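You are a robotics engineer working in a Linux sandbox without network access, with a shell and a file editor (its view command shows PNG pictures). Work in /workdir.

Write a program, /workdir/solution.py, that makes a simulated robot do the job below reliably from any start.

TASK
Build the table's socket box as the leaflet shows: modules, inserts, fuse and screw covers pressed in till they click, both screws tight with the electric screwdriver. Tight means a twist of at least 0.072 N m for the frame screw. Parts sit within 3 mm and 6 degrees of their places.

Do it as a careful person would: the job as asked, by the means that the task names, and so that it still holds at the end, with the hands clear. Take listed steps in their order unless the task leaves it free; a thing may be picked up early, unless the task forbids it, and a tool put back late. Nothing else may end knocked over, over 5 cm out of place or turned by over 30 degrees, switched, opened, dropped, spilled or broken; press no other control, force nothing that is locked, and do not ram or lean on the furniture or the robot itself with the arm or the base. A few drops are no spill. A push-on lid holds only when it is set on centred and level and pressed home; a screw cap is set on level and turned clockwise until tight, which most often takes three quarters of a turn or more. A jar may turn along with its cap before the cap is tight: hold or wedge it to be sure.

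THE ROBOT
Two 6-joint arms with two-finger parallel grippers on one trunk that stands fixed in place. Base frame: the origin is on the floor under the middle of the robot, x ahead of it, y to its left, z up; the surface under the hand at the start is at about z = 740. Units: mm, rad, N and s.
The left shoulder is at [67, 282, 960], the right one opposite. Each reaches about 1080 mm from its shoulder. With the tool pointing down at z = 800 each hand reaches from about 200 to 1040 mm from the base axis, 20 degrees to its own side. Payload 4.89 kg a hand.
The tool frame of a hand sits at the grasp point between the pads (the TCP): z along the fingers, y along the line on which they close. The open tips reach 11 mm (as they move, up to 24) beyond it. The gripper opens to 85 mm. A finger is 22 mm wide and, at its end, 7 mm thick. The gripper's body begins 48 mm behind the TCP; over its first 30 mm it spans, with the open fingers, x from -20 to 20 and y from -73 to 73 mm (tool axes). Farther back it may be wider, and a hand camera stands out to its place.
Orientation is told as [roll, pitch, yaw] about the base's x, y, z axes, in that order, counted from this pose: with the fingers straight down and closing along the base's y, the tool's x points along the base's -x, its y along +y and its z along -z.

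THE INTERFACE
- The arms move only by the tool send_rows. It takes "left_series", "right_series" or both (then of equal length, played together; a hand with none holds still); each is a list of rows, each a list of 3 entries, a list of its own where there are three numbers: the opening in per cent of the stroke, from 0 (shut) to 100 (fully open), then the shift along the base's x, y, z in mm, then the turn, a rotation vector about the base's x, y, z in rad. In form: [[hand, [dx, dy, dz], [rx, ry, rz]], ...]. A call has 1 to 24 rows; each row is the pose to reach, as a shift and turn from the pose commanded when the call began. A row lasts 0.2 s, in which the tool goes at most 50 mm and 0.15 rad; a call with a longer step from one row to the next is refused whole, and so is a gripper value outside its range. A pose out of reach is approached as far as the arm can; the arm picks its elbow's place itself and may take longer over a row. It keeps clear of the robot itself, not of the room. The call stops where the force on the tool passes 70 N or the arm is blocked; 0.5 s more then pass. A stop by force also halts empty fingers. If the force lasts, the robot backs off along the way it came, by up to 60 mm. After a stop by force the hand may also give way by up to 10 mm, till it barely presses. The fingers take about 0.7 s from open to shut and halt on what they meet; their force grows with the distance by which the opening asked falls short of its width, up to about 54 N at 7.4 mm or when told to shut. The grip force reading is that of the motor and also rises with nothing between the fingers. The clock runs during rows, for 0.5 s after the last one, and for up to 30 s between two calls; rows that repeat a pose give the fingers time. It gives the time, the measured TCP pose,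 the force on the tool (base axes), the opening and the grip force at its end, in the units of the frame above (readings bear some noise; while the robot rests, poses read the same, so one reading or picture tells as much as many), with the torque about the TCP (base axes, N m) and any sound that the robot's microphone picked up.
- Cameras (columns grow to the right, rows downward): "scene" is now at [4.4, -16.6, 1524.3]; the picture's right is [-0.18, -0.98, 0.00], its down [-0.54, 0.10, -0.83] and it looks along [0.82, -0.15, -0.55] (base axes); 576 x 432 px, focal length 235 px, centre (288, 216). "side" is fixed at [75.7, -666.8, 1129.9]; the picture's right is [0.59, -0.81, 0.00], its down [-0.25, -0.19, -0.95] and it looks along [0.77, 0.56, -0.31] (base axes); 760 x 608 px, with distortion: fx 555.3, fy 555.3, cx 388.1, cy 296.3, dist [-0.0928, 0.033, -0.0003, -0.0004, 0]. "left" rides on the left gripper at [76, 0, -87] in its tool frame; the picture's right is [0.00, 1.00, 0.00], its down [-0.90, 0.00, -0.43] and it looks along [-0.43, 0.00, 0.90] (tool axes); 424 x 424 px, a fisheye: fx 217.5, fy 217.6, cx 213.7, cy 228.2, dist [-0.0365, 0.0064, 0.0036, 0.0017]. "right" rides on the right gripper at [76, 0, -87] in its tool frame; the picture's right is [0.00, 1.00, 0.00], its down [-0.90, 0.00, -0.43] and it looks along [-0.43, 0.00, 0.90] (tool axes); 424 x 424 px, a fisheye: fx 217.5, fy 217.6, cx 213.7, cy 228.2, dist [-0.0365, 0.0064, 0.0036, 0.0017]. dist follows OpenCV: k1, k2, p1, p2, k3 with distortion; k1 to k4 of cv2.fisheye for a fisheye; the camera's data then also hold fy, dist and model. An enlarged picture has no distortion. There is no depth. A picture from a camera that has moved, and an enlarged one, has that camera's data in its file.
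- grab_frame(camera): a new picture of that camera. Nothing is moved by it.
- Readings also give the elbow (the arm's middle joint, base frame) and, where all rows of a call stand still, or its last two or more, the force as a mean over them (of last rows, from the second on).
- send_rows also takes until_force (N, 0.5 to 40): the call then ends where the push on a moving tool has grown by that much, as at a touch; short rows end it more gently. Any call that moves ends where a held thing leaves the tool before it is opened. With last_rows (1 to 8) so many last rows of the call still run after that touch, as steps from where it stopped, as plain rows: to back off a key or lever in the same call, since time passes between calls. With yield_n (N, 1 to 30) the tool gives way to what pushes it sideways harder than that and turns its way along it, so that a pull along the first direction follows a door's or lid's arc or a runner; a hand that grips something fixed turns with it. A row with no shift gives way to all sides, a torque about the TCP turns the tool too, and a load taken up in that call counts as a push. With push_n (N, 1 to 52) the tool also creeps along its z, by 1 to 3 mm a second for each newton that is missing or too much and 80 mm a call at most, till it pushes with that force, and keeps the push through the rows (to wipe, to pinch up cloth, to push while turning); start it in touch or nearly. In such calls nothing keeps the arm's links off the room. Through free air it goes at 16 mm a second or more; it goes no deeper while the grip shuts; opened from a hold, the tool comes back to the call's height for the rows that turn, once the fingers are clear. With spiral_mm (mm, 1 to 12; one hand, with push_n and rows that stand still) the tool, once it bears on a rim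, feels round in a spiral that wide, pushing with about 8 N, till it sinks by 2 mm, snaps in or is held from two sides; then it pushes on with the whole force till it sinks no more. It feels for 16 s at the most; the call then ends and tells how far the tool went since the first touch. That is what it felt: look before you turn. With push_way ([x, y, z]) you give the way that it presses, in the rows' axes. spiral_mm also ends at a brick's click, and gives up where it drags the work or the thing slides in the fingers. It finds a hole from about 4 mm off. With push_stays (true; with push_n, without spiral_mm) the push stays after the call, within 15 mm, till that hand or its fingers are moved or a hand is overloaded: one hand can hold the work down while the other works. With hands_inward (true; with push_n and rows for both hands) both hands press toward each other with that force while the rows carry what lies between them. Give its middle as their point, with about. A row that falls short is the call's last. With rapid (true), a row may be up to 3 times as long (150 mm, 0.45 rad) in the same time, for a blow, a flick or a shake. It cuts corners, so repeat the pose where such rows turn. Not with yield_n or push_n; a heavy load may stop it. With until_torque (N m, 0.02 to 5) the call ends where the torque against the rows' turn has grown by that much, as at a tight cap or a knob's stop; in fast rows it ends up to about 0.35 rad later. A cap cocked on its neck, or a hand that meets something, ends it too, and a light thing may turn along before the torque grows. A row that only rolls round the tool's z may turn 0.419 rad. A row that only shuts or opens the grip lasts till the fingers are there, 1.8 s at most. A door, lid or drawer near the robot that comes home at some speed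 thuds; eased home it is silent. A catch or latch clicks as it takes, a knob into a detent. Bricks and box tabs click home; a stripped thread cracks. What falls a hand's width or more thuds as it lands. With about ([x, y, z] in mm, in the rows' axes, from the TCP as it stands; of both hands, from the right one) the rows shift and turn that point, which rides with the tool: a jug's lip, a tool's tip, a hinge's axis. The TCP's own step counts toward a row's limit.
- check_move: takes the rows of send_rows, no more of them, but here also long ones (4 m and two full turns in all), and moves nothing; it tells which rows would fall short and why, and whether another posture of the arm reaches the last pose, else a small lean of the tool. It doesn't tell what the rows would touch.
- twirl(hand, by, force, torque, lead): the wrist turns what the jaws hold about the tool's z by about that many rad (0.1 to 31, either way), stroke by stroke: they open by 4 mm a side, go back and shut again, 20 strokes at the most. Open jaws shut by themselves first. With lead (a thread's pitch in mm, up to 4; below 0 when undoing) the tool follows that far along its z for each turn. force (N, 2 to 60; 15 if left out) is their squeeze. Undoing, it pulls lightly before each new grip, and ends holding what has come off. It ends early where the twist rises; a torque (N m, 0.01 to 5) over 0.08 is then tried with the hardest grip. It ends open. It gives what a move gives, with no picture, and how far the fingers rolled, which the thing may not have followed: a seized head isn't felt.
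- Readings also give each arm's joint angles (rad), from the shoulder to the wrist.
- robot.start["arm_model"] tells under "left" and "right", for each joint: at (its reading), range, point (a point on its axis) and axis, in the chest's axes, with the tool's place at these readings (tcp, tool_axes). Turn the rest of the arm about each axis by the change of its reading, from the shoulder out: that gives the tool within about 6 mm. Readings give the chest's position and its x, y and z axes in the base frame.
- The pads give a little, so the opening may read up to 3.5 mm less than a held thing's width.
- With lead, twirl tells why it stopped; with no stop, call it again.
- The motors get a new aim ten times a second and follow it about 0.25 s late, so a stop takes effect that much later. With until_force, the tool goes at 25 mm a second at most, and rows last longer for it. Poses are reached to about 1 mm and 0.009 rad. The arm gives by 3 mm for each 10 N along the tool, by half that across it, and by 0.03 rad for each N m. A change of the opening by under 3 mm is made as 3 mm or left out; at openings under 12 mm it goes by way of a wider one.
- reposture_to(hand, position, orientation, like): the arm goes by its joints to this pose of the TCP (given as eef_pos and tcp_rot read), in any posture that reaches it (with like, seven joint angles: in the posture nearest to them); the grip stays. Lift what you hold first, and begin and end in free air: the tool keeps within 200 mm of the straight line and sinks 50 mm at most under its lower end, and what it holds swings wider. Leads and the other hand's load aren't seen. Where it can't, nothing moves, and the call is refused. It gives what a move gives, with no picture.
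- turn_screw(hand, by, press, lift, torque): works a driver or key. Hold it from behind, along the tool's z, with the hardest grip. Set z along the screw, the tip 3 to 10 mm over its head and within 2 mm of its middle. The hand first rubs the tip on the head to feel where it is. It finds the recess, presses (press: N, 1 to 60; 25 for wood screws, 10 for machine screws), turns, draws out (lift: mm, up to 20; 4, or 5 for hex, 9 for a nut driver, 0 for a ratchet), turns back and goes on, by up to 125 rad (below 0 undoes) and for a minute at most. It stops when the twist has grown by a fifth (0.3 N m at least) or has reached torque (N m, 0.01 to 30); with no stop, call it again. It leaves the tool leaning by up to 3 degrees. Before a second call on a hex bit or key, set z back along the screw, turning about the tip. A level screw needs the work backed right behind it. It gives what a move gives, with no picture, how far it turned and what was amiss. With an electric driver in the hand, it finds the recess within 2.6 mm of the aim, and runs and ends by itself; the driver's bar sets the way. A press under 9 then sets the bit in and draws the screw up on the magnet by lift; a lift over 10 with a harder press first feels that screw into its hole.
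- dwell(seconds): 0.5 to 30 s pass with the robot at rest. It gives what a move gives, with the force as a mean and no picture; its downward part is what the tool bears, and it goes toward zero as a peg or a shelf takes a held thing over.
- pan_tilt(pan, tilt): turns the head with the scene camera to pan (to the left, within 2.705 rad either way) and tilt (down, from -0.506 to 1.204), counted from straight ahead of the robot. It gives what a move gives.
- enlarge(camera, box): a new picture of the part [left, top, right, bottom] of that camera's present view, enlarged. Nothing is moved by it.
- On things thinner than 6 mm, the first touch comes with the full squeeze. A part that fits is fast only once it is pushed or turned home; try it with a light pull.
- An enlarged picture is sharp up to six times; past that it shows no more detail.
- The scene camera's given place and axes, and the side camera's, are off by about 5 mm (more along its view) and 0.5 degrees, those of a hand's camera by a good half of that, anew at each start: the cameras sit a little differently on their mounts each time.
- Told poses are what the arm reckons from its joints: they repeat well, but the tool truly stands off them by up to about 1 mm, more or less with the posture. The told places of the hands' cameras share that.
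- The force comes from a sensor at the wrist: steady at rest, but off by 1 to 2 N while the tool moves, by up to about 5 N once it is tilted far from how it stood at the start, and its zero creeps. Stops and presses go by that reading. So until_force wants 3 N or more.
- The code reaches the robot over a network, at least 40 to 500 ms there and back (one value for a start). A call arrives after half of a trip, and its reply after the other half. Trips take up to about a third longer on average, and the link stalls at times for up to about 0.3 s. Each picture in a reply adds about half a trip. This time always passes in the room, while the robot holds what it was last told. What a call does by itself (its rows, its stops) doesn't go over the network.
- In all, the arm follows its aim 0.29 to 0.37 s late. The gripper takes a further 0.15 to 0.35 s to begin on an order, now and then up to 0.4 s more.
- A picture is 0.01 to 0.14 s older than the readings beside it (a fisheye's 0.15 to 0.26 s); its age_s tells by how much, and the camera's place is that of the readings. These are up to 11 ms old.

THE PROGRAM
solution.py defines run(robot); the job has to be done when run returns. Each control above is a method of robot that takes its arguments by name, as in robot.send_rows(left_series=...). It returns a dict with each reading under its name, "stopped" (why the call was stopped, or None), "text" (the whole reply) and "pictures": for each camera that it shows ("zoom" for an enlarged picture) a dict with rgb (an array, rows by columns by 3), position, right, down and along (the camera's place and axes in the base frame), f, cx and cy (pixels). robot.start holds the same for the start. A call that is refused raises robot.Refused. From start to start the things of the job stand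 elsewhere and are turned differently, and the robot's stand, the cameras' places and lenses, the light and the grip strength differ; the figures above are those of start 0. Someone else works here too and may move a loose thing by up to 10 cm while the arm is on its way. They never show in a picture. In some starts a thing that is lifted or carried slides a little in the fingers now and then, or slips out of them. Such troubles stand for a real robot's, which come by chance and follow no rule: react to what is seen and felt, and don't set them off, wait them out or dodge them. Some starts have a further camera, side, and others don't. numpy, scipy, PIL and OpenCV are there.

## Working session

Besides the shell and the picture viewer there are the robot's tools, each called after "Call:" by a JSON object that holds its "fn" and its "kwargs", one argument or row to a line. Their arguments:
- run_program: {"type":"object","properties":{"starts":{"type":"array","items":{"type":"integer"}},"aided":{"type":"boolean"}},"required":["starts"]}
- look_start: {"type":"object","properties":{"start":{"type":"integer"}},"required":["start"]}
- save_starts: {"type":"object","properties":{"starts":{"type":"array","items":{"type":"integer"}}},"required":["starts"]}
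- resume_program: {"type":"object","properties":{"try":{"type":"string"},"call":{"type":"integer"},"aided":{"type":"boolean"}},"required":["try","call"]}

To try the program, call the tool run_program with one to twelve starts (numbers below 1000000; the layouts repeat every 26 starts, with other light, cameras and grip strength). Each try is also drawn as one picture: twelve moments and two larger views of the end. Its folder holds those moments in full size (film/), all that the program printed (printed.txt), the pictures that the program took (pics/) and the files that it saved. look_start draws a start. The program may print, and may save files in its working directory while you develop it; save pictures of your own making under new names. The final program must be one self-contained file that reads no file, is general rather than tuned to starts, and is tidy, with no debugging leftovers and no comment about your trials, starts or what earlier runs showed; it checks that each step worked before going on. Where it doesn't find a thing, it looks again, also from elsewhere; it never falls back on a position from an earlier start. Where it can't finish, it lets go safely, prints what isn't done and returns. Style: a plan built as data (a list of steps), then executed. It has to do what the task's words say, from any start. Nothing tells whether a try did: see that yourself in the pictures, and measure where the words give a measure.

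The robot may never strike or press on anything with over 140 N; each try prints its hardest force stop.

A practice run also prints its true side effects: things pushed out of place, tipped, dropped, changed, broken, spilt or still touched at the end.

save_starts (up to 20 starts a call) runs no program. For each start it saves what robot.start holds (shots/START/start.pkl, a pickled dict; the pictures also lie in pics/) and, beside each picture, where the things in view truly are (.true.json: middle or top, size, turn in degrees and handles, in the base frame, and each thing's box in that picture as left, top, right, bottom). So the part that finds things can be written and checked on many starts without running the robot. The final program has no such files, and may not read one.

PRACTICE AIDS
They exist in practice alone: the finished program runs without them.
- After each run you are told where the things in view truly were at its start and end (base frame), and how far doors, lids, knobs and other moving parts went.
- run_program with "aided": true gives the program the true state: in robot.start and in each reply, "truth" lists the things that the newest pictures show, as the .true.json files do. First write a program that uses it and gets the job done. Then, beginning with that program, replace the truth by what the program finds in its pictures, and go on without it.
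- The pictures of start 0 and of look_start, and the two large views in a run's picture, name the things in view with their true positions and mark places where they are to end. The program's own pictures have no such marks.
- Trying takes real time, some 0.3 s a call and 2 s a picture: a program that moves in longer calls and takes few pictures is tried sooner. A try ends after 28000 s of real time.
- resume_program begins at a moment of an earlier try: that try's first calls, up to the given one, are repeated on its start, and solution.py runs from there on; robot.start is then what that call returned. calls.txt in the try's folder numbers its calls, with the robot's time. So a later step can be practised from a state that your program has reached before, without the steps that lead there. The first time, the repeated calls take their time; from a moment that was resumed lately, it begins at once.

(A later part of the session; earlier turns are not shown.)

```bash
cd /workdir && cat src/40_vision.py src/50_motion.py
```

```text
# ----------------------------------------------------------------------------
# Vision: laying shapes over pictures
# ----------------------------------------------------------------------------

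def sample(image, pixels):
    """The image's values at these pixels, which have the form (rows, columns, 2)."""
    return cv2.remap(image, np.float32(pixels), None, cv2.INTER_LINEAR, borderMode=cv2.BORDER_REPLICATE)


# Tint (log of red and of blue over green), its tolerance, and the range of the log brightness,
# all in a light that gives the table its usual green and the brightness 1.
TABLE_GREEN = np.array([0.86, 1.0, 0.87])
COLOURS = {
    "table": (-0.15, -0.14, 0.07, -0.9, 0.4), "aluminium": (-0.03, 0.0, 0.08, -0.8, 2.0),
    "white": (-0.01, -0.03, 0.08, -0.15, 2.0), "grey": (-0.03, 0.01, 0.08, -0.9, 0.15),
    "black": (0.0, 0.01, 0.13, -4.0, 0.0), "hole": (0.0, -0.1, 0.5, -5.0, -0.45),
    "steel": (-0.08, -0.07, 0.14, -3.0, 2.0),
    "beige": (0.08, -0.22, 0.1, -0.6, 0.7), "wood": (0.2, -0.42, 0.14, -1.1, 0.5),
    "teal": (-0.85, 0.0, 0.15, -1.5, 0.5), "green": (-0.65, -0.5, 0.15, -1.6, 0.4),
    "blue": (-0.45, 0.52, 0.17, -1.5, 0.5), "purple": (0.2, 0.45, 0.17, -1.6, 0.4),
    "yellow": (0.12, -1.05, 0.17, -1.2, 0.6), "orange": (0.6, -0.78, 0.2, -1.2, 0.6),
    "red": (1.0, -0.08, 0.2, -1.3, 0.6),
}


def table_colour(rgb, expected):
    """The colour of the table in this picture: that of the pixels with about the expected tint."""
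    pixels = cv2.blur(rgb, (3, 3))[::4, ::4].reshape(-1, 3) + 3.0
    tint = np.log(pixels / expected)
    alike = np.linalg.norm(tint - tint.mean(1, keepdims=True), axis=1) < 0.06
    return np.median(pixels[alike], 0) if alike.mean() > 0.1 else expected


def colour_map(picture, name):
    """How well each pixel has this colour, from 0 to 1."""
    if name.startswith("not "):
        return 1 - colour_map(picture, name[4:])
    cache = picture.cache
    if "tint" not in cache:
        even = (cv2.GaussianBlur(np.float32(picture.rgb), (0, 0), 0.8) + 3) * np.float32(
            TABLE_GREEN / table_colour(picture.rgb, picture.table))
        cache["tint"], cache["light"] = np.log(even[..., ::2] / even[..., 1:2]), np.log(even.mean(2))
    if name not in cache:
        *usual, tolerance, darkest, lightest = COLOURS[name]
        usual, tint, light = np.float32(usual), cache["tint"], cache["light"]
        if usual @ usual > 0.22:        # glare and shade pale or deepen a strong colour
            usual = usual * np.clip(tint @ usual / (usual @ usual), 0.55, 1.5)[..., None]
        match = np.clip(2 - 1.5 * np.linalg.norm(tint - usual, axis=2) / tolerance, 0, 1)
        match *= np.clip(0.5 + 5 * np.minimum(light - darkest, lightest - light), 0, 1)
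        if name == "steel":             # it mirrors the table, and shows by its glints and shades
            patchy = np.abs(light - cv2.medianBlur(light, 5)) + np.abs(light - cv2.blur(light, (11, 11)))
            match *= np.clip(cv2.blur(patchy, (3, 3)) / 0.06 - 0.5, 0, 1)
        cache[name] = match
    return cache[name]


def hand_boxes(opening):
    """The gripper as boxes in the tool frame, for what it hides."""
    half, tip, boxes = opening / 2, tip_length(opening), Boxes.between((-38, -42, -130), (32, 42, -62))
    boxes += Boxes.between((-20, -30, -70), (20, 30, -48))
    for sign in (-1, 1):
        boxes += Boxes.between((-11, sign * (half + 0.3), tip - 38), (11, sign * (half + 7.5), tip - 1))
        boxes += Boxes.between((-8, sign * (half + 7), tip - 38), (8, sign * (half + 13.5), tip - 4))
        boxes += Boxes.between((-19, sign * (half - 1), tip - 56), (19, sign * (half + 30), tip - 38))
        boxes += Boxes.between((-19, sign * (half * 0.4 + 2), -70), (19, sign * (half + 40), tip - 56))
    return boxes


class View:
    """A picture together with what stands in the way in it."""

    def __init__(self, picture, others=Boxes()):
        self.picture = picture
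        self.blockers = (others + hand_boxes(picture.opening).moved(picture.tool)).grown(0.5)

    def _shown(self, shape, place, local, normals):
        """Which of these surface points of the placed shape are in sight."""
        points, eye = apply(place, local), self.picture.eye
        shown = self.picture.inside(self.picture.project(points))
        blockers = self.blockers.near(np.vstack([points[shown], eye]), 0)
        shown[shown] = ~(shape.boxes.grown(-0.2).hide((local + 0.4 * normals)[shown], point_of(inverse(place), eye))
                         | blockers.hide(points[shown], eye))
        return shown

    def outline(self, shape, place):
        """The shape's visible edges: their points, their normals in the picture, their weights."""
        centres, ways, first, second, radius, clear = np.split(shape.edges, (3, 6, 9, 12, 13), 1)
        sight = unit(point_of(inverse(place), self.picture.eye) - centres)
        a, b = (first * sight).sum(1, keepdims=True), (second * sight).sum(1, keepdims=True)
        crease = (a > 0) & (b > 0)
        normals = unit(np.where(crease, first + second, first * abs(b) + second * abs(a)))
        weights = np.where(crease, clear * (np.minimum(a, b) > 0.12), 1.0 * ((a > 0) | (b > 0)))[:, 0]
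        keep = (weights > 0.05) & (np.abs((ways * sight).sum(1)) < 0.95)
        local = centres + radius * normals
        keep[keep] = self._shown(shape, place, local[keep], (normals * (1 + radius))[keep])
        points = apply(place, local[keep])
        along = unit(self.picture.project(points + ways[keep] @ place[:3, :3].T) - self.picture.project(points))
        return points, along[:, ::-1] * (1, -1), weights[keep]

    def spots(self, shape, place):
        """The shape's visible spots of colour."""
        local, normals = shape.spots[:, :3], shape.spots[:, 3:]
        keep = (unit(point_of(inverse(place), self.picture.eye) - local) * normals).sum(1) > 0.3
        keep[keep] = self._shown(shape, place, local[keep], normals[keep])
        return apply(place, local[keep]), shape.colours[keep]

    def tells(self, shape, place):
        """For each of the shape's visible tells, how well it has its colour."""
        eye = point_of(inverse(place), self.picture.eye)
        return [look_up(colour_map(self.picture, colour)[None], 0, self.picture.project(point_of(place, point)))
                for point, normal, colour in shape.tells
                if unit(eye - point) @ normal > 0.25 and self._shown(shape, place, point[None], normal[None])[0]]

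    def edge_offsets(self, pixels, across, reach):
        """How far along `across` the nearest good edge lies from each pixel, and how clear it is."""
        if "smooth" not in self.picture.cache:
            self.picture.cache["smooth"] = cv2.GaussianBlur(np.float32(self.picture.rgb), (0, 0), 0.7)
        offsets = np.arange(-math.ceil(reach) - 2, math.ceil(reach) + 2.1, 0.5)
        lines = pixels[:, None] + offsets[:, None] * across[:, None]
        along = (across[:, ::-1] * (1, -1))[:, None]
        profile = sum(sample(self.picture.cache["smooth"], lines + k * along) for k in (-2, 0, 2)) / 3
        slope = np.linalg.norm(profile[:, 4:] - profile[:, :-4], axis=2)
        contrast = slope / (profile[:, 2:-2].mean(2) + 40)
        offsets = offsets[2:-2]
        peak = np.zeros(slope.shape, bool)
        peak[:, 1:-1] = (slope[:, 1:-1] >= slope[:, :-2]) & (slope[:, 1:-1] > slope[:, 2:])
        clarity = peak * contrast ** 2 / (contrast ** 2 + 0.09 ** 2)
        best = (clarity * contrast ** 0.3 * np.exp(-(offsets / reach) ** 2))[:, 1:-1].argmax(1) + 1
        rows = np.arange(len(pixels))
        before, top, after = (slope[rows, best + k] for k in (-1, 0, 1))
        fraction = np.clip(0.5 * (after - before) / np.maximum(2 * top - before - after, 1e-6), -1, 1)
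        return offsets[best] + 0.5 * fraction, clarity[rows, best]


def firmness(axis, slide, spin, lift, lean):
    """Weights for a thing that lies against a plane: it may slide and spin in it, but hardly leave it."""
    normal = np.outer(axis, axis)
    weights = np.zeros((6, 6))
    weights[:3, :3] = normal / lift ** 2 + (np.eye(3) - normal) / slide ** 2
    weights[3:, 3:] = normal / spin ** 2 + (np.eye(3) - normal) / lean ** 2
    return weights


def fit(sights, guess, prior, reaches=(6, 4, 3, 2, 2), expected=None):
    """Moves a shape from the guess till its edges lie on those of the pictures.

    sights: pairs of a view and the shape that it shows. Gives the pose and the share of the
    edges that were found.
    """
    place, support, pivot = guess, 0.0, None
    expected = guess if expected is None else expected
    for reach in reaches:
        outlines = [(view, *view.outline(shape, place)) for view, shape in sights]
        outlines = [outline for outline in outlines if len(outline[1]) > 5]
        if not outlines:
            return guess, 0.0
        if pivot is None:
            pivot = point_of(inverse(place), np.vstack([outline[1] for outline in outlines]).mean(0))
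        middle, rows = point_of(place, pivot), []
        for view, points, across, weights in outlines:
            picture = view.picture
            pixels = picture.project(points)
            offsets, clarity = view.edge_offsets(pixels, across, reach)
            slopes = np.stack([((picture.project(points + 0.01 * e) - pixels) * across).sum(1) / 0.01
                               for e in (X, Y, Z)], 1)
            noise = math.hypot(0.4, 0.05 * picture.scale(middle))
            rows.append(np.column_stack([slopes, np.cross(points - middle, slopes), offsets]) / noise)
            rows[-1] = np.column_stack([rows[-1], weights, clarity])
        rows = np.vstack(rows)
        jacobian, offsets, weights, clarity = rows[:, :6], rows[:, 6], rows[:, 7], rows[:, 8]
        astray = np.concatenate([point_of(expected, pivot) - middle,
                                 turn_vector(expected[:3, :3] @ place[:3, :3].T)])
        twist = np.zeros(6)
        for width in (2.0 * reach, 1.2 * reach, 0.7 * reach, 0.7 * reach):
            trust = weights * clarity / (1 + ((offsets - jacobian @ twist) / width) ** 2) ** 2
            weighted = jacobian.T * trust * min(1, 60 / weights.sum())
            twist = np.linalg.solve(weighted @ jacobian + prior, weighted @ offsets + prior @ astray)
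        place = twisted(place, twist, middle)
        support = np.average(clarity / (1 + ((offsets - jacobian @ twist) / 3) ** 4), weights=weights)
    return place, support


def edge_maps(picture, spread):
    """For eight directions, how clear an edge runs within `spread` pixels of each pixel."""
    if ("edges", spread) not in picture.cache:
        smooth = cv2.GaussianBlur(np.float32(picture.rgb), (0, 0), 0.8)
        slopes = np.stack([cv2.Sobel(smooth, -1, *order) / 4 for order in ((1, 0), (0, 1))], -1)
        energy = (slopes ** 2).sum(-1)
        main = np.take_along_axis(slopes, energy.argmax(2)[..., None, None], 2)[:, :, 0]
        contrast = energy.sum(2) / (smooth.mean(2) + 40) ** 2
        angle, maps = np.arctan2(main[..., 1], main[..., 0]), []
        for k in range(8):
            clarity = contrast / (contrast + 0.14 ** 2) * np.cos(angle - np.float32(k * math.pi / 8)) ** 6
            clarity = cv2.dilate(clarity, np.ones((spread // 2 * 2 + 1,) * 2))
            maps.append(cv2.GaussianBlur(clarity, (0, 0), 0.3 + 0.35 * spread))
        picture.cache["edges", spread] = np.stack(maps)
    return picture.cache["edges", spread]


def look_up(maps, layers, pixels):
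    columns, rows = np.moveaxis(np.rint(pixels).astype(int), -1, 0)
    return maps[layers, rows.clip(0, maps.shape[1] - 1), columns.clip(0, maps.shape[2] - 1)]


def search(sights, places, shifts, step):
    """Tries every one of the places with every shift, and gives the pose that matches best."""
    best, most = places[0], -1.0
    for place in places:
        edges, colours = [np.zeros((len(shifts), 0))], [np.zeros((len(shifts), 0))]
        for view, shape in sights:
            picture = view.picture
            points, across, weights = view.outline(shape, place)
            if len(points) > 5:
                few = np.flatnonzero(weights > 0.5)[::len(points) // 150 + 1]
                layers = np.rint(np.arctan2(across[few, 1], across[few, 0]) * 8 / math.pi).astype(int) % 8
                spread = min((1, 2, 4, 8), key=lambda n: abs(n - step * picture.scale(points.mean(0))))
                pixels = picture.project(points[few] + shifts[:, None])
                edges.append(look_up(edge_maps(picture, spread), layers, pixels))
            points, names = view.spots(shape, place)
            for name in set(names):
                pixels = picture.project(points[names == name][::len(points) // 80 + 1] + shifts[:, None])
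                colours.append(look_up(colour_map(picture, name)[None], 0, pixels))
        scores = sum(found.sum(1) / (found.shape[1] + 2) for found in map(np.hstack, (edges, colours)))
        if scores.max() > most:
            best, most = shifted(place, shifts[scores.argmax()]), scores.max()
    return best


def grid(axes, reach, step):
    """Shifts along these axes, up to `reach` either way."""
    steps = np.linspace(-reach, reach, 2 * math.ceil(reach / step) + 1)
    return np.array(list(itertools.product(steps, repeat=len(axes)))) @ np.array(axes)


def colour_share(sights, place, only=None):
    """The share of the shape's visible spots (or of those of one colour) that look as they should."""
    found = [np.zeros(0)]
    for view, shape in sights:
        points, names = view.spots(shape, place)
        for name in set(names) & {only} if only else set(names):
            pixels = view.picture.project(points[names == name])
            found.append(look_up(colour_map(view.picture, name)[None], 0, pixels))
    found = np.concatenate(found)
    return found.sum() / (len(found) + 0.5)


def locate(shape, guess, views, reach, swing, axis=Z, lift=1.0, lean=0.005):
    """Finds a shape that may be `reach` mm and `swing` rad from the guess, square to the axis.

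    Gives its pose, and a score from 0 to 1 for how well the pictures bear it out.
    """
    sights = [(view, shape) for view in views]
    points = np.vstack([view.outline(shape, guess)[0] for view in views] + [np.zeros((0, 3))])
    if len(points) < 10:
        return guess, 0.0
    middle = points.mean(0)
    size = np.linalg.norm(np.cross(points - middle, axis), axis=1).mean() * 1.3
    finest = 1.5 / max(view.picture.scale(middle) for view in views)
    first = unit(np.cross(axis, guess[:3, np.abs(axis @ guess[:3, :3]).argmin()]))
    place, step = guess, max(reach / 8, finest, size * swing / 40)
    while True:
        angles = grid([[1]], min(swing, math.pi), 1.5 * step / size)
        places = [twisted(place, np.concatenate([np.zeros(3), angle * axis]), middle) for angle in angles]
        place = search(sights, places, grid([first, np.cross(axis, first)], reach, step), step)
        if step < 2.5 * finest:
            break
        reach, swing, step = 1.5 * step, min(swing, 2 * step / size), max(step / 3, finest)
    place, support = fit(sights, place, firmness(axis, 3.0, 3.0 / size, lift, lean))
    glare = 0.4 if finest < 0.5 else 0.0        # from close by, glare may wash out a thing's colour
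    return place, math.sqrt(support * max(colour_share(sights, place), glare))


def locate_in(pictures, others, shape, guess, swing):
    """Locates a shape in those of the pictures that show most of it."""
    views = [View(picture, others) for picture in pictures]
    shown = np.array([len(view.outline(shape, guess)[0]) for view in views])
    order = [k for k in np.argsort(-shown)[:2 if shape.size < 150 else 6] if shown[k] > 0.3 * shown.max()]
    return locate(shape, guess, [views[k] for k in order], min(4 + shape.size / 9, 16), swing)


class TopView:
    """The table as seen from above, put together from several pictures."""
    CELL = 2.0
    ORIGIN, CELLS = np.array([480.0, -760.0]), (380, 760)

    def __init__(self, pictures, known):
        self.pictures, self.known = pictures, known
        self.clear = [self._clear(picture) for picture in pictures]
        table, self.coverage = self.colour("table", TABLE)
        self.bare = table > 0.5
        _, patches = cv2.connectedComponents(cv2.morphologyEx(np.uint8(self.bare), cv2.MORPH_OPEN, np.ones((11, 11))))
        largest = np.bincount(patches.ravel(), patches.ravel() > 0).argmax()
        self.on_table = cv2.fillConvexPoly(np.zeros(self.CELLS, np.uint8),
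                                           cv2.convexHull(cv2.findNonZero(np.uint8(patches == largest))), 1)

    def _clear(self, picture):
        """The pixels that show neither the hand nor a thing that is known already."""
        clear = np.ones(picture.rgb.shape[:2], np.float32)
        for corners in (self.known.grown(2) + hand_boxes(picture.opening).moved(picture.tool)).corners():
            if ((corners - picture.eye) @ picture.place[:3, 2]).min() > 5:
                cv2.fillConvexPoly(clear, cv2.convexHull(np.int32(picture.project(corners))), 0)
        return clear

    def colour(self, name, level):
        """For each cell, how well it has this colour, and how many pictures show it."""
        to_base = np.array([[0, self.CELL, self.ORIGIN[0]], [self.CELL, 0, self.ORIGIN[1]], [0, 0, level]])
        total = np.zeros(self.CELLS + (2,), np.float32)
        for picture, clear in zip(self.pictures, self.clear):
            lens = np.array([[picture.f, 0, picture.centre[0]], [0, picture.f, picture.centre[1]], Z])
            warp = lens @ picture.place[:3, :3].T @ (to_base - np.outer(picture.eye, Z))
            layers = cv2.GaussianBlur(np.dstack([colour_map(picture, name) * clear, clear]), (0, 0),
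                                      0.4 * self.CELL * picture.f / (picture.eye[2] - level))
            ahead = warp[2, 0] * np.arange(self.CELLS[1]) + warp[2, 1] * np.arange(self.CELLS[0])[:, None]
            total += (ahead + warp[2, 2] > 0)[..., None] * cv2.warpPerspective(
                layers, warp, self.CELLS[::-1], flags=cv2.INTER_LINEAR | cv2.WARP_INVERSE_MAP)
        return total[..., 0] / np.maximum(total[..., 1], 0.5), total[..., 1]

    def candidates(self, kind, shape, rest, count):
        """The poses at which the table shows a patch of the shape's main colour and its form."""
        points, normals, height = shape.spots[:, :3], shape.spots[:, 3:], kind.height(rest)
        shown = (normals @ rest[2] > 0.3) & ~shape.boxes.grown(-0.2).hide(points + 0.4 * normals, 1e5 * rest[2])
        name = Counter(shape.colours[shown]).most_common(1)[0][0]
        spots = points[shown & (shape.colours == name)] @ rest.T
        colour, _ = self.colour(name, TABLE + height + spots[:, 2].mean())
        size, moat = np.linalg.norm(spots[:, :2], axis=1).max(), 2 + 2 * shape.spacing + 0.3 * height
        half = math.ceil((size + moat + 8) / self.CELL)
        best, headings = np.zeros(self.CELLS, np.float32), np.zeros(self.CELLS)
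        for angle in np.arange(0, math.tau, min(8 / size, 0.5)):
            inner = np.zeros((2 * half + 1,) * 2, np.float32)
            np.add.at(inner, tuple(np.int32(np.rint((spots @ turn(angle * Z).T)[:, :2] / self.CELL) + half).T), 1)
            away = cv2.distanceTransform(np.uint8(inner == 0), cv2.DIST_L2, 3) * self.CELL
            outer = (away > moat) & (away < moat + 8)
            match = cv2.filter2D(colour, -1, inner / inner.sum() - 0.7 * outer / outer.sum(),
                                 borderType=cv2.BORDER_CONSTANT)
            headings[match > best] = angle
            best = np.maximum(best, match)
        best *= cv2.erode(self.on_table, np.ones((5, 25)), borderValue=0) | (size > 100)
        for _ in range(count):
            cell = np.unravel_index(best.argmax(), best.shape)
            if best[cell] < 0.15:
                return
            yield pose([*(self.ORIGIN + self.CELL * np.array(cell)), TABLE + height], turn(headings[cell] * Z) @ rest)
            cv2.circle(best, (int(cell[1]), int(cell[0])), int(min(size, 30) / self.CELL + 4), 0, -1)

    def find(self, kind, shape):
        """The best match for this shape in the pictures: its pose and its score."""
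        best = None, 0.0
        for rest in kind.rests[:1]:
            for guess in self.candidates(kind, shape, rest, 3):
                found = locate_in(self.pictures, self.known, shape, guess, kind.swing(guess))
                best = max(best, found, key=lambda pair: pair[1])
                if best[1] > 0.8:
                    return best
        return best


def calibrate(arm):
    """Finds where the hand's camera truly sits, by the open fingers in its picture."""
    picture = arm.photo(point_of(arm.tool, (0, 0, 0)), 62)
    mount = picture.place = inverse(picture.tool) @ picture.place
    view = View(picture)
    view.blockers = Boxes()
    sights = [(view, finger_shape())]
    fingers = search(sights, [pose()], grid([X, Y, Z], 10, 0.9), 0.9)
    fingers, support = fit(sights, fingers, firmness(Z, 3, 0.004, 3, 0.004), expected=pose())
    if support > 0.8:
        arm.camera_fix = inverse(arm.mount) @ inverse(fingers) @ mount
    return support > 0.8


# ----------------------------------------------------------------------------
# Moving clear of things
# ----------------------------------------------------------------------------

ROOM_HALF_WIDTH = 770.0


def gaps(centres, radii, boxes):
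    """For each set of balls, how near it comes to a box, to the table or to the room's sides."""
    if not centres.size:
        return np.zeros(centres.shape[:-2])
    nearest = np.minimum(centres[..., 2] - TABLE, ROOM_HALF_WIDTH - np.abs(centres[..., 1]))
    limit = (nearest - radii).min(-1, keepdims=True).clip(0, 36) + radii
    return (np.minimum(nearest, boxes.near(centres, limit.max()).distance(centres, limit)) - radii).min(-1)


def clearance(side, tools, balls, boxes):
    """How near the arm comes to things at each tool pose; minus infinity where it doesn't reach."""
    posture = Posture(side, tools)
    ok, out = posture.ok, np.full(len(tools), -np.inf)
    out[ok] = np.minimum(gaps(apply(tools[ok], balls[:, :3]), balls[:, 3], boxes),
                         gaps(posture.centres[ok], posture.radii, boxes))
    return out


def route(side, start, goal, balls, boxes, height):
    """Rows that lead to the goal clear of everything, slowly where things are near.

    On its way across, the hand keeps `height` mm over the table, above things that may have been moved.
    """
    ends = np.stack([start, goal])
    rolls, room = Posture(side, ends).roll, clearance(side, ends, balls, boxes).clip(-3, 12)
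    turning = abs(rolls[1] - rolls[0]) + np.linalg.norm(goal[:3, 2] - start[:3, 2])
    homeward = unit((ARM_BASE * [1, SIDES[side], 1] - ends[:, :3, 3]) * [1, 1, 0])
    detours = itertools.product((0, 12, 25, 45, 70, 110, 160, 230, 300), (0, 25, 70, 150, 260))
    for rise, pull in sorted(detours, key=lambda detour: detour[0] + 1.2 * detour[1]):
        over = ends[:, :3, 3] + pull * homeward
        over[:, 2] = np.maximum(over[:, 2], max(over[:, 2].min(), TABLE + height) + rise)
        corners = np.stack([start[:3, 3], *over, goal[:3, 3]])
        lengths = np.linalg.norm(np.diff(corners, axis=0), axis=1) + [1e-3, 120 * turning + 1e-3, 1e-3]
        marks = np.concatenate([[0], lengths.cumsum()])
        along = np.linspace(0, marks[-1], int(marks[-1] / 4) + 2)
        share = np.interp(along, marks, (0, 0, 1, 1))
        places = np.stack([np.interp(along, marks, column) for column in corners.T], 1)
        tools = rolled_tools(side, places, start[:3, 2] + share[:, None] * (goal[:3, 2] - start[:3, 2]),
                             rolls[0] + share * (rolls[1] - rolls[0]))
        wanted = np.minimum(np.minimum(room[0] + 0.15 * along, room[1] + 0.15 * along[::-1]), 12) - 1
        check = (along > 8) if not Posture(side, start).ok else along >= 0
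        if (clearance(side, tools[check][::5], balls, boxes) < wanted[check][::5]).any():
            continue
        free = clearance(side, tools, balls, boxes)
        if (free >= wanted)[check].all():
            steps = np.linalg.norm(np.diff(places, axis=0), axis=1)
            turns = np.linalg.norm(turn_vector(tools[1:, :3, :3] @ tools[:-1, :3, :3].swapaxes(1, 2)), axis=1)
            pace = np.clip(1.2 * np.maximum(free[1:], 0), 10, 42)
            time = np.concatenate([[0], np.maximum(steps / pace, turns / 0.115).cumsum()])
            rows = np.searchsorted(time, np.linspace(0, time[-1], math.ceil(time[-1]) + 1)[1:-1])
            return [*tools[rows], goal, goal]
    return None


@lru_cache(None)
def leanings():
    """Tool axes in every direction, upright or leaning about the fingers' closing line."""
    yaws, tilts = np.radians(np.arange(0, 360, 15)), np.radians(np.arange(-45, 61, 15))
    return (turn(yaws[:, None] * Z)[:, None] @ turn(tilts[:, None] * Y) @ DOWN).reshape(-1, 3, 3)
```

```bash
cd /workdir && cat src/55_bench.py src/60_grasp.py
```

```text
# ----------------------------------------------------------------------------
# The bench: what is known about the things, and how to go and look at them
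# ----------------------------------------------------------------------------

THINGS = ["leaflet", "stand", "driver", "housing", "frame", "block", "switch", "mains 1", "mains 2",
          "charger", "grey carrier", "beige carrier", "inlet", "grommet", "fuse", "blue insert",
          "yellow insert", "purple insert", "green insert", "cover 1", "cover 2", "screw 1", "screw 2"]
DRIVER_SEAT = pose([0, 0, 82.5 - BIT])
LOOKING_DISTANCE = 165.0
SEEN = 0.5      # the least score of a thing that is where it is thought to be


class Thing:
    """One thing on the table. Once it sits in another, or in a hand, it goes where that one goes."""

    def __init__(self, name):
        self.name, self.kind = name, KINDS[name.rstrip(" 12")]
        self.base, self.seat = None, None

    @property
    def place(self):
        return self.seat if self.base is None else self.base.place @ self.seat

    def put(self, place, base=None):
        self.base, self.seat = base, place if base is None else inverse(base.place) @ place

    def is_on(self, other):
        return self is other or isinstance(self.base, Thing) and self.base.is_on(other)


class Bench:
    def __init__(self, robot):
        self.arms = {side: Arm(robot, side) for side in SIDES}
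        self.things = {name: Thing(name) for name in THINGS}
        self.top = None

    def __getitem__(self, name):
        return self.things[name]

    def boxes(self, *without):
        """The bulk of all known things but these, and what sits on them."""
        known = [thing for thing in self.things.values()
                 if thing.seat is not None and not any(map(thing.is_on, without))]
        return sum((thing.kind.shape.boxes.moved(thing.place) for thing in known), Boxes())

    def whole(self, thing):
        """The thing's shape together with all that sits on it."""
        shape = Shape(thing.kind.shape.spacing).add(thing.kind.shape, pose())
        for other in self.things.values():
            if other.base is thing:
                shape.add(self.whole(other), other.seat)
        return shape

    def travel(self, arm, goal):
        """Takes the hand to the goal through free air; the other arm keeps out of the way."""
        for other in self.arms.values():
            if other is not arm:
                self.park(other)
        self._go(arm, goal)

    def park(self, arm):
        self._go(arm, pose([460, -450 * SIDES[arm.side], 1050], DOWN))

    def _go(self, arm, goal):
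        if np.allclose(goal, arm.aim, atol=0.01):
            return
        balls, boxes = hand_balls(round(arm.opening)), self.boxes(arm.held)
        if arm.held:
            load = apply(arm.held.seat, self.whole(arm.held).boxes.points())
            balls = np.vstack([balls, np.pad(load, ((0, 0), (0, 1)))])
        rows = route(arm.side, arm.aim, goal, balls, boxes, 0 if arm.held else 90)
        if rows is None:
            raise Trouble(f"the {arm.side} arm finds no free way")
        if not (arm.send(rows) and (arm.aim is goal or arm.line(goal))) or gap(arm.tool, goal)[0] > 4:
            raise Trouble(f"the {arm.side} arm did not get through ({arm.stopped})")

    def _overview(self, offset):
        """Pictures of the whole table from above; the cameras are set up on the way."""
        pictures = []
        for side, arm in self.arms.items():
            stations = [(770, 0.0, 715, y) for y in (520, 312, 104)] + [(900, 0.25, 955, y) for y in (104, 312, 520)]
            taken, ready = [], arm.table is not None
            arm.grip(STROKE)
            for x, lean, target, y in stations:
                y = offset - y * SIDES[side]
                self.travel(arm, pose([x - abs(offset) / 2, y, 1035], turn(-lean * Y) @ DOWN))
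                ready = ready or calibrate(arm)
                taken.append(arm.photo(np.array([target, y, TABLE + 10]), 165))
            arm.table = np.median([picture.rgb[120:300:4, 120:300:4] for picture in taken], (0, 1, 2)) + 3
            for picture in taken:
                picture.table, picture.place = arm.table, arm.camera(picture.tool)
            pictures += taken
        return pictures

    def survey(self, offset=0.0):
        """Finds every loose thing: first where it was, else anywhere on the table."""
        pictures = self._overview(offset)
        self.top = TopView(pictures, Boxes())
        loose = [thing for thing in self.things.values() if thing.base is None]
        for thing in loose:
            if thing.seat is not None:
                place, score = locate_in(pictures, self.boxes(thing), self.whole(thing), thing.place,
                                         min(thing.kind.swing(thing.place), 0.1))
                thing.put(place if score > SEEN else None)
        for thing in loose:
            if thing.name == "driver" and thing.seat is None:
                stand = self["stand"]
                stand.put(stand.place @ stand.kind.alike()[int(stand.place[1, 0] > 0)])
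                thing.put(stand.place @ DRIVER_SEAT, stand)
            elif thing.seat is None:
                place, score = TopView(pictures, self.boxes()).find(thing.kind, self.whole(thing))
                note(f"found {thing.name} {score:.2f}") if score < 0.6 else None
                thing.put(place if score > SEEN else None)

    def viewpoint(self, thing, points, directions, used=()):
        """An arm, its pose and one of the points to see the thing at, as nearly as can be from its direction."""
        boxes, others, best = self.boxes(), self.boxes(thing), (np.inf, None)
        for (side, arm), angle in itertools.product(self.arms.items(), (0.4, 0.15)):
            sight = np.array([-math.sin(angle), 0, math.cos(angle)])
            for point, direction in zip(points, directions):
                eyes = point - LOOKING_DISTANCE * leanings() @ sight
                tools = pose(eyes - leanings() @ arm.mount[:3, 3], leanings())
                costs = (np.arccos((unit(eyes - point) @ direction).clip(-1, 1)) + 0.1 * (arm.aim[0, 3] < 500)
                         + 0.03 * np.abs(Posture(side, tools).roll - Posture(side, arm.aim).roll)
                         + 0.1 * np.arccos(-tools[:, 2, 2].clip(-1, 1))
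                         + sum(1.0 * (np.linalg.norm(eyes - eye, axis=1) < 70) for eye in used))
                order = [k for k in np.argsort(costs) if costs[k] < best[0]]
                free = clearance(side, tools[order], hand_balls(STROKE), boxes) > 12
                corners = point + 6 * np.array([X, -X, Y, -Y])
                for k in itertools.compress(order, free):
                    if not others.near([point, eyes[k]], 6).hide(corners, eyes[k]).any():
                        best = costs[k], (arm, tools[k], point)
                        break
        if best[1] is None:
            raise Trouble(f"there is no place to see the {thing.name} from")
        return best[1]

    def inspect(self, thing):
        """Takes a close look at a loose thing: just where it lies, and which way round."""
        if thing.seat is None:
            raise Trouble(f"the {thing.name} is not in sight")
        kind, shape, used = thing.kind, self.whole(thing), []
        for _ in range(3):
            tells = [(point_of(thing.place, point), unit(thing.place[:3, :3] @ normal + Z))
                     for point, normal, _ in kind.shape.tells[:2] if thing.place[2, :3] @ normal > -0.5]
            tells = tells or [(point_of(thing.place, shape.middle), Z)]
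            arm, tool, point = self.viewpoint(thing, *zip(*tells), used)
            self.travel(arm, tool)
            if shape.size < 100:
                point = point_of(thing.place, shape.middle)
            view = View(arm.photo(point, shape.size / 2 + 10), self.boxes(thing))
            used.append(view.picture.eye)
            place, score = locate(shape, thing.place, [view], 6, kind.swing(thing.place))
            note(f"  #{shot(f'inspect {thing.name} {score:.2f}', view, shape, thing.place, place)} inspect {thing.name} {score:.2f} {(place - thing.place)[:3, 3].round(1)}", 1 + (score > 0.6))
            if score < SEEN:
                continue
            if not kind.shape.tells:
                return thing.put(place)
            twins = [place, locate(shape, place @ pose(axes=kind.twin), [view], 2, 0.02)[0]]
            votes = [np.mean(view.tells(kind.shape, twin) or 0.5) for twin in twins]
            note(f"inspect {thing.name} {score:.2f} {np.round(votes, 2)}") if abs(votes[0] - votes[1]) < 0.7 else None
            thing.put(twins[np.argmax(votes)])
            if abs(votes[0] - votes[1]) > 0.4:
                return
        raise Trouble(f"the {thing.name} is not where it was")

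    def confirm(self, thing, picture, reach=5.0):
        """Corrects the place of a thing that stands on the table by this picture, if it shows there."""
        shape, view = self.whole(thing), View(picture, self.boxes(thing))
        if len(view.outline(shape, thing.place)[0]) < 25:
            return
        place, score = locate(shape, thing.place, [view], reach, min(thing.kind.swing(thing.place), 0.1))
        note(f"  #{shot(f'confirm {thing.name} {score:.2f}', view, shape, thing.place, place)} confirm {thing.name} {score:.2f} {(place - thing.place)[:3, 3].round(1)}", 1 + (score > 0.6))
        if score < SEEN - 0.1:
            raise Trouble(f"the {thing.name} is not where it was")
        thing.put(place, thing.base)


# ----------------------------------------------------------------------------
# Choosing grasps. A part that can't be taken straight to its place is set down
# on the way, turned over or within the other arm's reach, and is taken anew
# ----------------------------------------------------------------------------

SPARE = 8.0         # how much wider than a part the fingers open to take it or to let it go
REGRASP_COST, FITTING_CARE = 1.2, 2.0


@dataclass
class Grasps:
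    """Many grasps of one part: the tool's poses in the part's frame, the widths, and how poor each is."""
    tools: np.ndarray
    widths: np.ndarray
    costs: np.ndarray

    def __getitem__(self, which):
        return Grasps(self.tools[which], self.widths[which], self.costs[which])


@lru_cache(None)
def grasp_balls(width):
    return np.vstack([hand_balls(width + SPARE), hand_balls(width)[:28]])


@lru_cache(None)
def grasps_of(kind):
    rows = []
    for hold in kind.holds:
        face = np.array(list(itertools.product(*(np.arange(a, b + 0.5) for a, b in zip(hold.low, hold.high)))))
        middle, square = face.mean(0), np.cross(hold.closing, X if hold.closing[1] else Y)
        for sign, angle in itertools.product((1, -1), np.radians(np.arange(0, 360, 15))):
            axes = tool_axes(sign * hold.closing, turn(angle * hold.closing) @ square)
            across, _, along = ((face - middle) @ axes).T
            tips = along.min() + np.arange(1, 36, 0.5)
            for aside in (0, -3.5, 3.5, -7, 7):
                beyond = np.hypot(np.maximum(np.abs(across - aside) - 7, 0), np.maximum(along - tips[:, None] + 4, 0))
                shares = (beyond < 3.6).sum(1) / hold.area
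                for share in (share for share in (0.65, 0.82, 1.0) if share <= shares.max()):
                    reach = tips[np.argmax(shares >= share)] - tip_length(hold.width)
                    rows.append((pose(middle + axes @ (aside, 0, reach), axes), hold.width,
                                 hold.cost + 2 * (1 - share) ** 2 + 0.01 * abs(aside)))
    grasps = Grasps(*map(np.array, zip(*rows)))
    room = [(kind.shape.boxes.distance(apply(tool, balls[:, :3])) - balls[:, 3]).min()
            for tool, balls in zip(grasps.tools, (hand_balls(width + SPARE) for width in grasps.widths))]
    return grasps[np.array(room) > 1.5]


def pose_costs(side, tools, balls, boxes, care=1.0):
    """How awkward each tool pose is: leaning, far off, near other things; infinite if it won't do."""
    costs, lean = np.full(tools.shape[:-2], np.inf), np.arccos(-tools[..., 2, 2].clip(-1, 1))
    fair = (lean < 1.1) & (np.abs(tools[..., 2, 1]) < 0.2)
    fair[fair] = Posture(side, shifted(tools[fair], 35 * Z)).ok
    room = clearance(side, tools[fair], balls, boxes.grown(1.0))
    posture = Posture(side, tools[fair])
    glance = np.maximum(0.75 - tools[fair][:, 2, :3] @ (0.6, 0, -0.8), 0)
    costs[fair] = np.where(room > 0.4, care * (0.5 * lean[fair] ** 2 + 2 * glance ** 2) + 0.6 / (room.clip(0, 15) + 1)
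                           + 0.3 * (np.maximum(posture.stretch - 770, 0) / 38) ** 2
                           + 0.02 * np.abs(posture.roll) + 2 * np.abs(tools[fair][:, 2, 1]), np.inf)
    return costs


def grasp_costs(side, places, grasps, boxes, care=1.0):
    """The cost of each grasp (last index) on a part at each of the places."""
    costs = np.empty(places.shape[:-2] + grasps.widths.shape)
    for width in np.unique(grasps.widths):
        which = grasps.widths == width
        tools = places[..., None, :, :] @ grasps.tools[which]
        costs[..., which] = pose_costs(side, tools, grasp_balls(width), boxes, care)
    return costs


@dataclass
class Move:
    """One arm takes a part from the source to the target, which is its goal or a stop on the way."""
    side: str
    grasp: Grasps
    source: np.ndarray
    target: np.ndarray
    arrives: bool
    cost: float


def free_places(bench, thing, rests, yaws):
    """Where the thing can stand on the table, clear of all else; and how much room it has there."""
    top, kind = bench.top, thing.kind
    cells = np.stack(np.meshgrid(*map(np.arange, top.CELLS), indexing="ij"), -1)
    ground = np.dstack([top.ORIGIN + top.CELL * cells, np.full(top.CELLS, TABLE + 5)])
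    room = np.minimum(bench.boxes(thing).distance(ground),
                      cv2.distanceTransform(top.on_table, cv2.DIST_L2, 3) * top.CELL)
    spots = ground[55:205:8, 160:600:8].reshape(-1, 3)
    way = thing.place[:3, np.abs(thing.place[2, :2]).argmin()]
    places = np.array([pose(spots + (kind.height(rest) - 5) * Z, turn((math.atan2(way[1], way[0]) + yaw) * Z) @ rest)
                       for rest in rests for yaw in yaws])
    under = (apply(places, kind.shape.boxes.corners().reshape(-1, 3) if kind.shape.size < 100
                   else kind.shape.boxes.points(40))[..., :2] - top.ORIGIN) / top.CELL
    return places, look_up(room[None], 0, under[..., ::-1]).min(-1)


def stops_on_the_way(bench, thing):
    """Poses in which the part may be set down: the roomiest in each square of the table."""
    places, room = free_places(bench, thing, thing.kind.rests, np.arange(12) * math.tau / 12)
    squares = (places[0, :, :2, 3] // (90, 110)) @ (100, 1)
    stops = []
    for square, (turned, free) in itertools.product(set(squares), zip(places, room)):
        free = np.where(squares == square, free, 0)
        stops += [turned[free.argmax()]] if free.max() > 12 else []
    return np.reshape(stops, (-1, 4, 4))


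def best_of_each(costs, grasps):
    """The best grasp from each direction."""
    order = [k for k in np.argsort(costs) if np.isfinite(costs[k])]
    _, first = np.unique(grasps.tools[order, :3, :3].round(2).reshape(-1, 9) + 0.0, axis=0, return_index=True)
    return np.array(order, int)[first]


def plan_move(bench, thing, goal):
    """The first of the moves that bring the thing to its goal."""
    kind, boxes, grasps = thing.kind, bench.boxes(thing), grasps_of(thing.kind)
    sources, goals = thing.place @ kind.alike(), goal @ kind.alike()
    taking = np.array([grasp_costs(side, sources, grasps, boxes) + grasps.costs for side in SIDES])
    giving = np.array([grasp_costs(side, goals, grasps, boxes, FITTING_CARE) + grasps.costs for side in SIDES])
    direct = giving.min(1)
    onward = direct.copy()      # for each arm and grasp, the cost from having the part in hand to the end
    if (taking.min(1) + direct).min() > REGRASP_COST + 0.5:
        stops = stops_on_the_way(bench, thing)
        bare = np.array([pose([650, -400, TABLE + kind.height(rest)], rest) for rest in kind.rests])
        handy = (grasp_costs("right", bare, grasps, Boxes()) + grasps.costs).clip(0, 9).sum(0)
        few = np.unique(np.concatenate([best_of_each(costs, grasps) for costs in (
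            np.where(handy < 9 * len(bare), handy, np.inf), taking.min((0, 1)), direct.min(0))]))
        halting = np.array([grasp_costs(side, stops, grasps[few], boxes) + grasps.costs[few] for side in SIDES])
        detour = sum(np.linalg.norm(stops[:, :3, 3] - end[:3, 3], axis=1) for end in (thing.place, goal)) / 3000
        for _ in range(3 if len(stops) else 0):
            from_stop = (halting + onward[:, None, few]).min((0, 2)) + detour + REGRASP_COST
            by_stop = halting + from_stop[:, None]
            onward[:, few] = np.minimum(direct[:, few], by_stop.min(1))
    total = taking.min(1) + onward
    if not np.isfinite(total.min()):
        raise Trouble(f"there is no way to take the {thing.name} to its place")
    arm, k = np.unravel_index(total.argmin(), total.shape)
    arrives = onward[arm, k] == direct[arm, k]
    target = goals[giving[arm, :, k].argmin()] if arrives else stops[by_stop[arm, :, few.searchsorted(k)].argmin()]
    return Move(list(SIDES)[arm], grasps[k], sources[taking[arm, :, k].argmin()], target, arrives, total.min())
```

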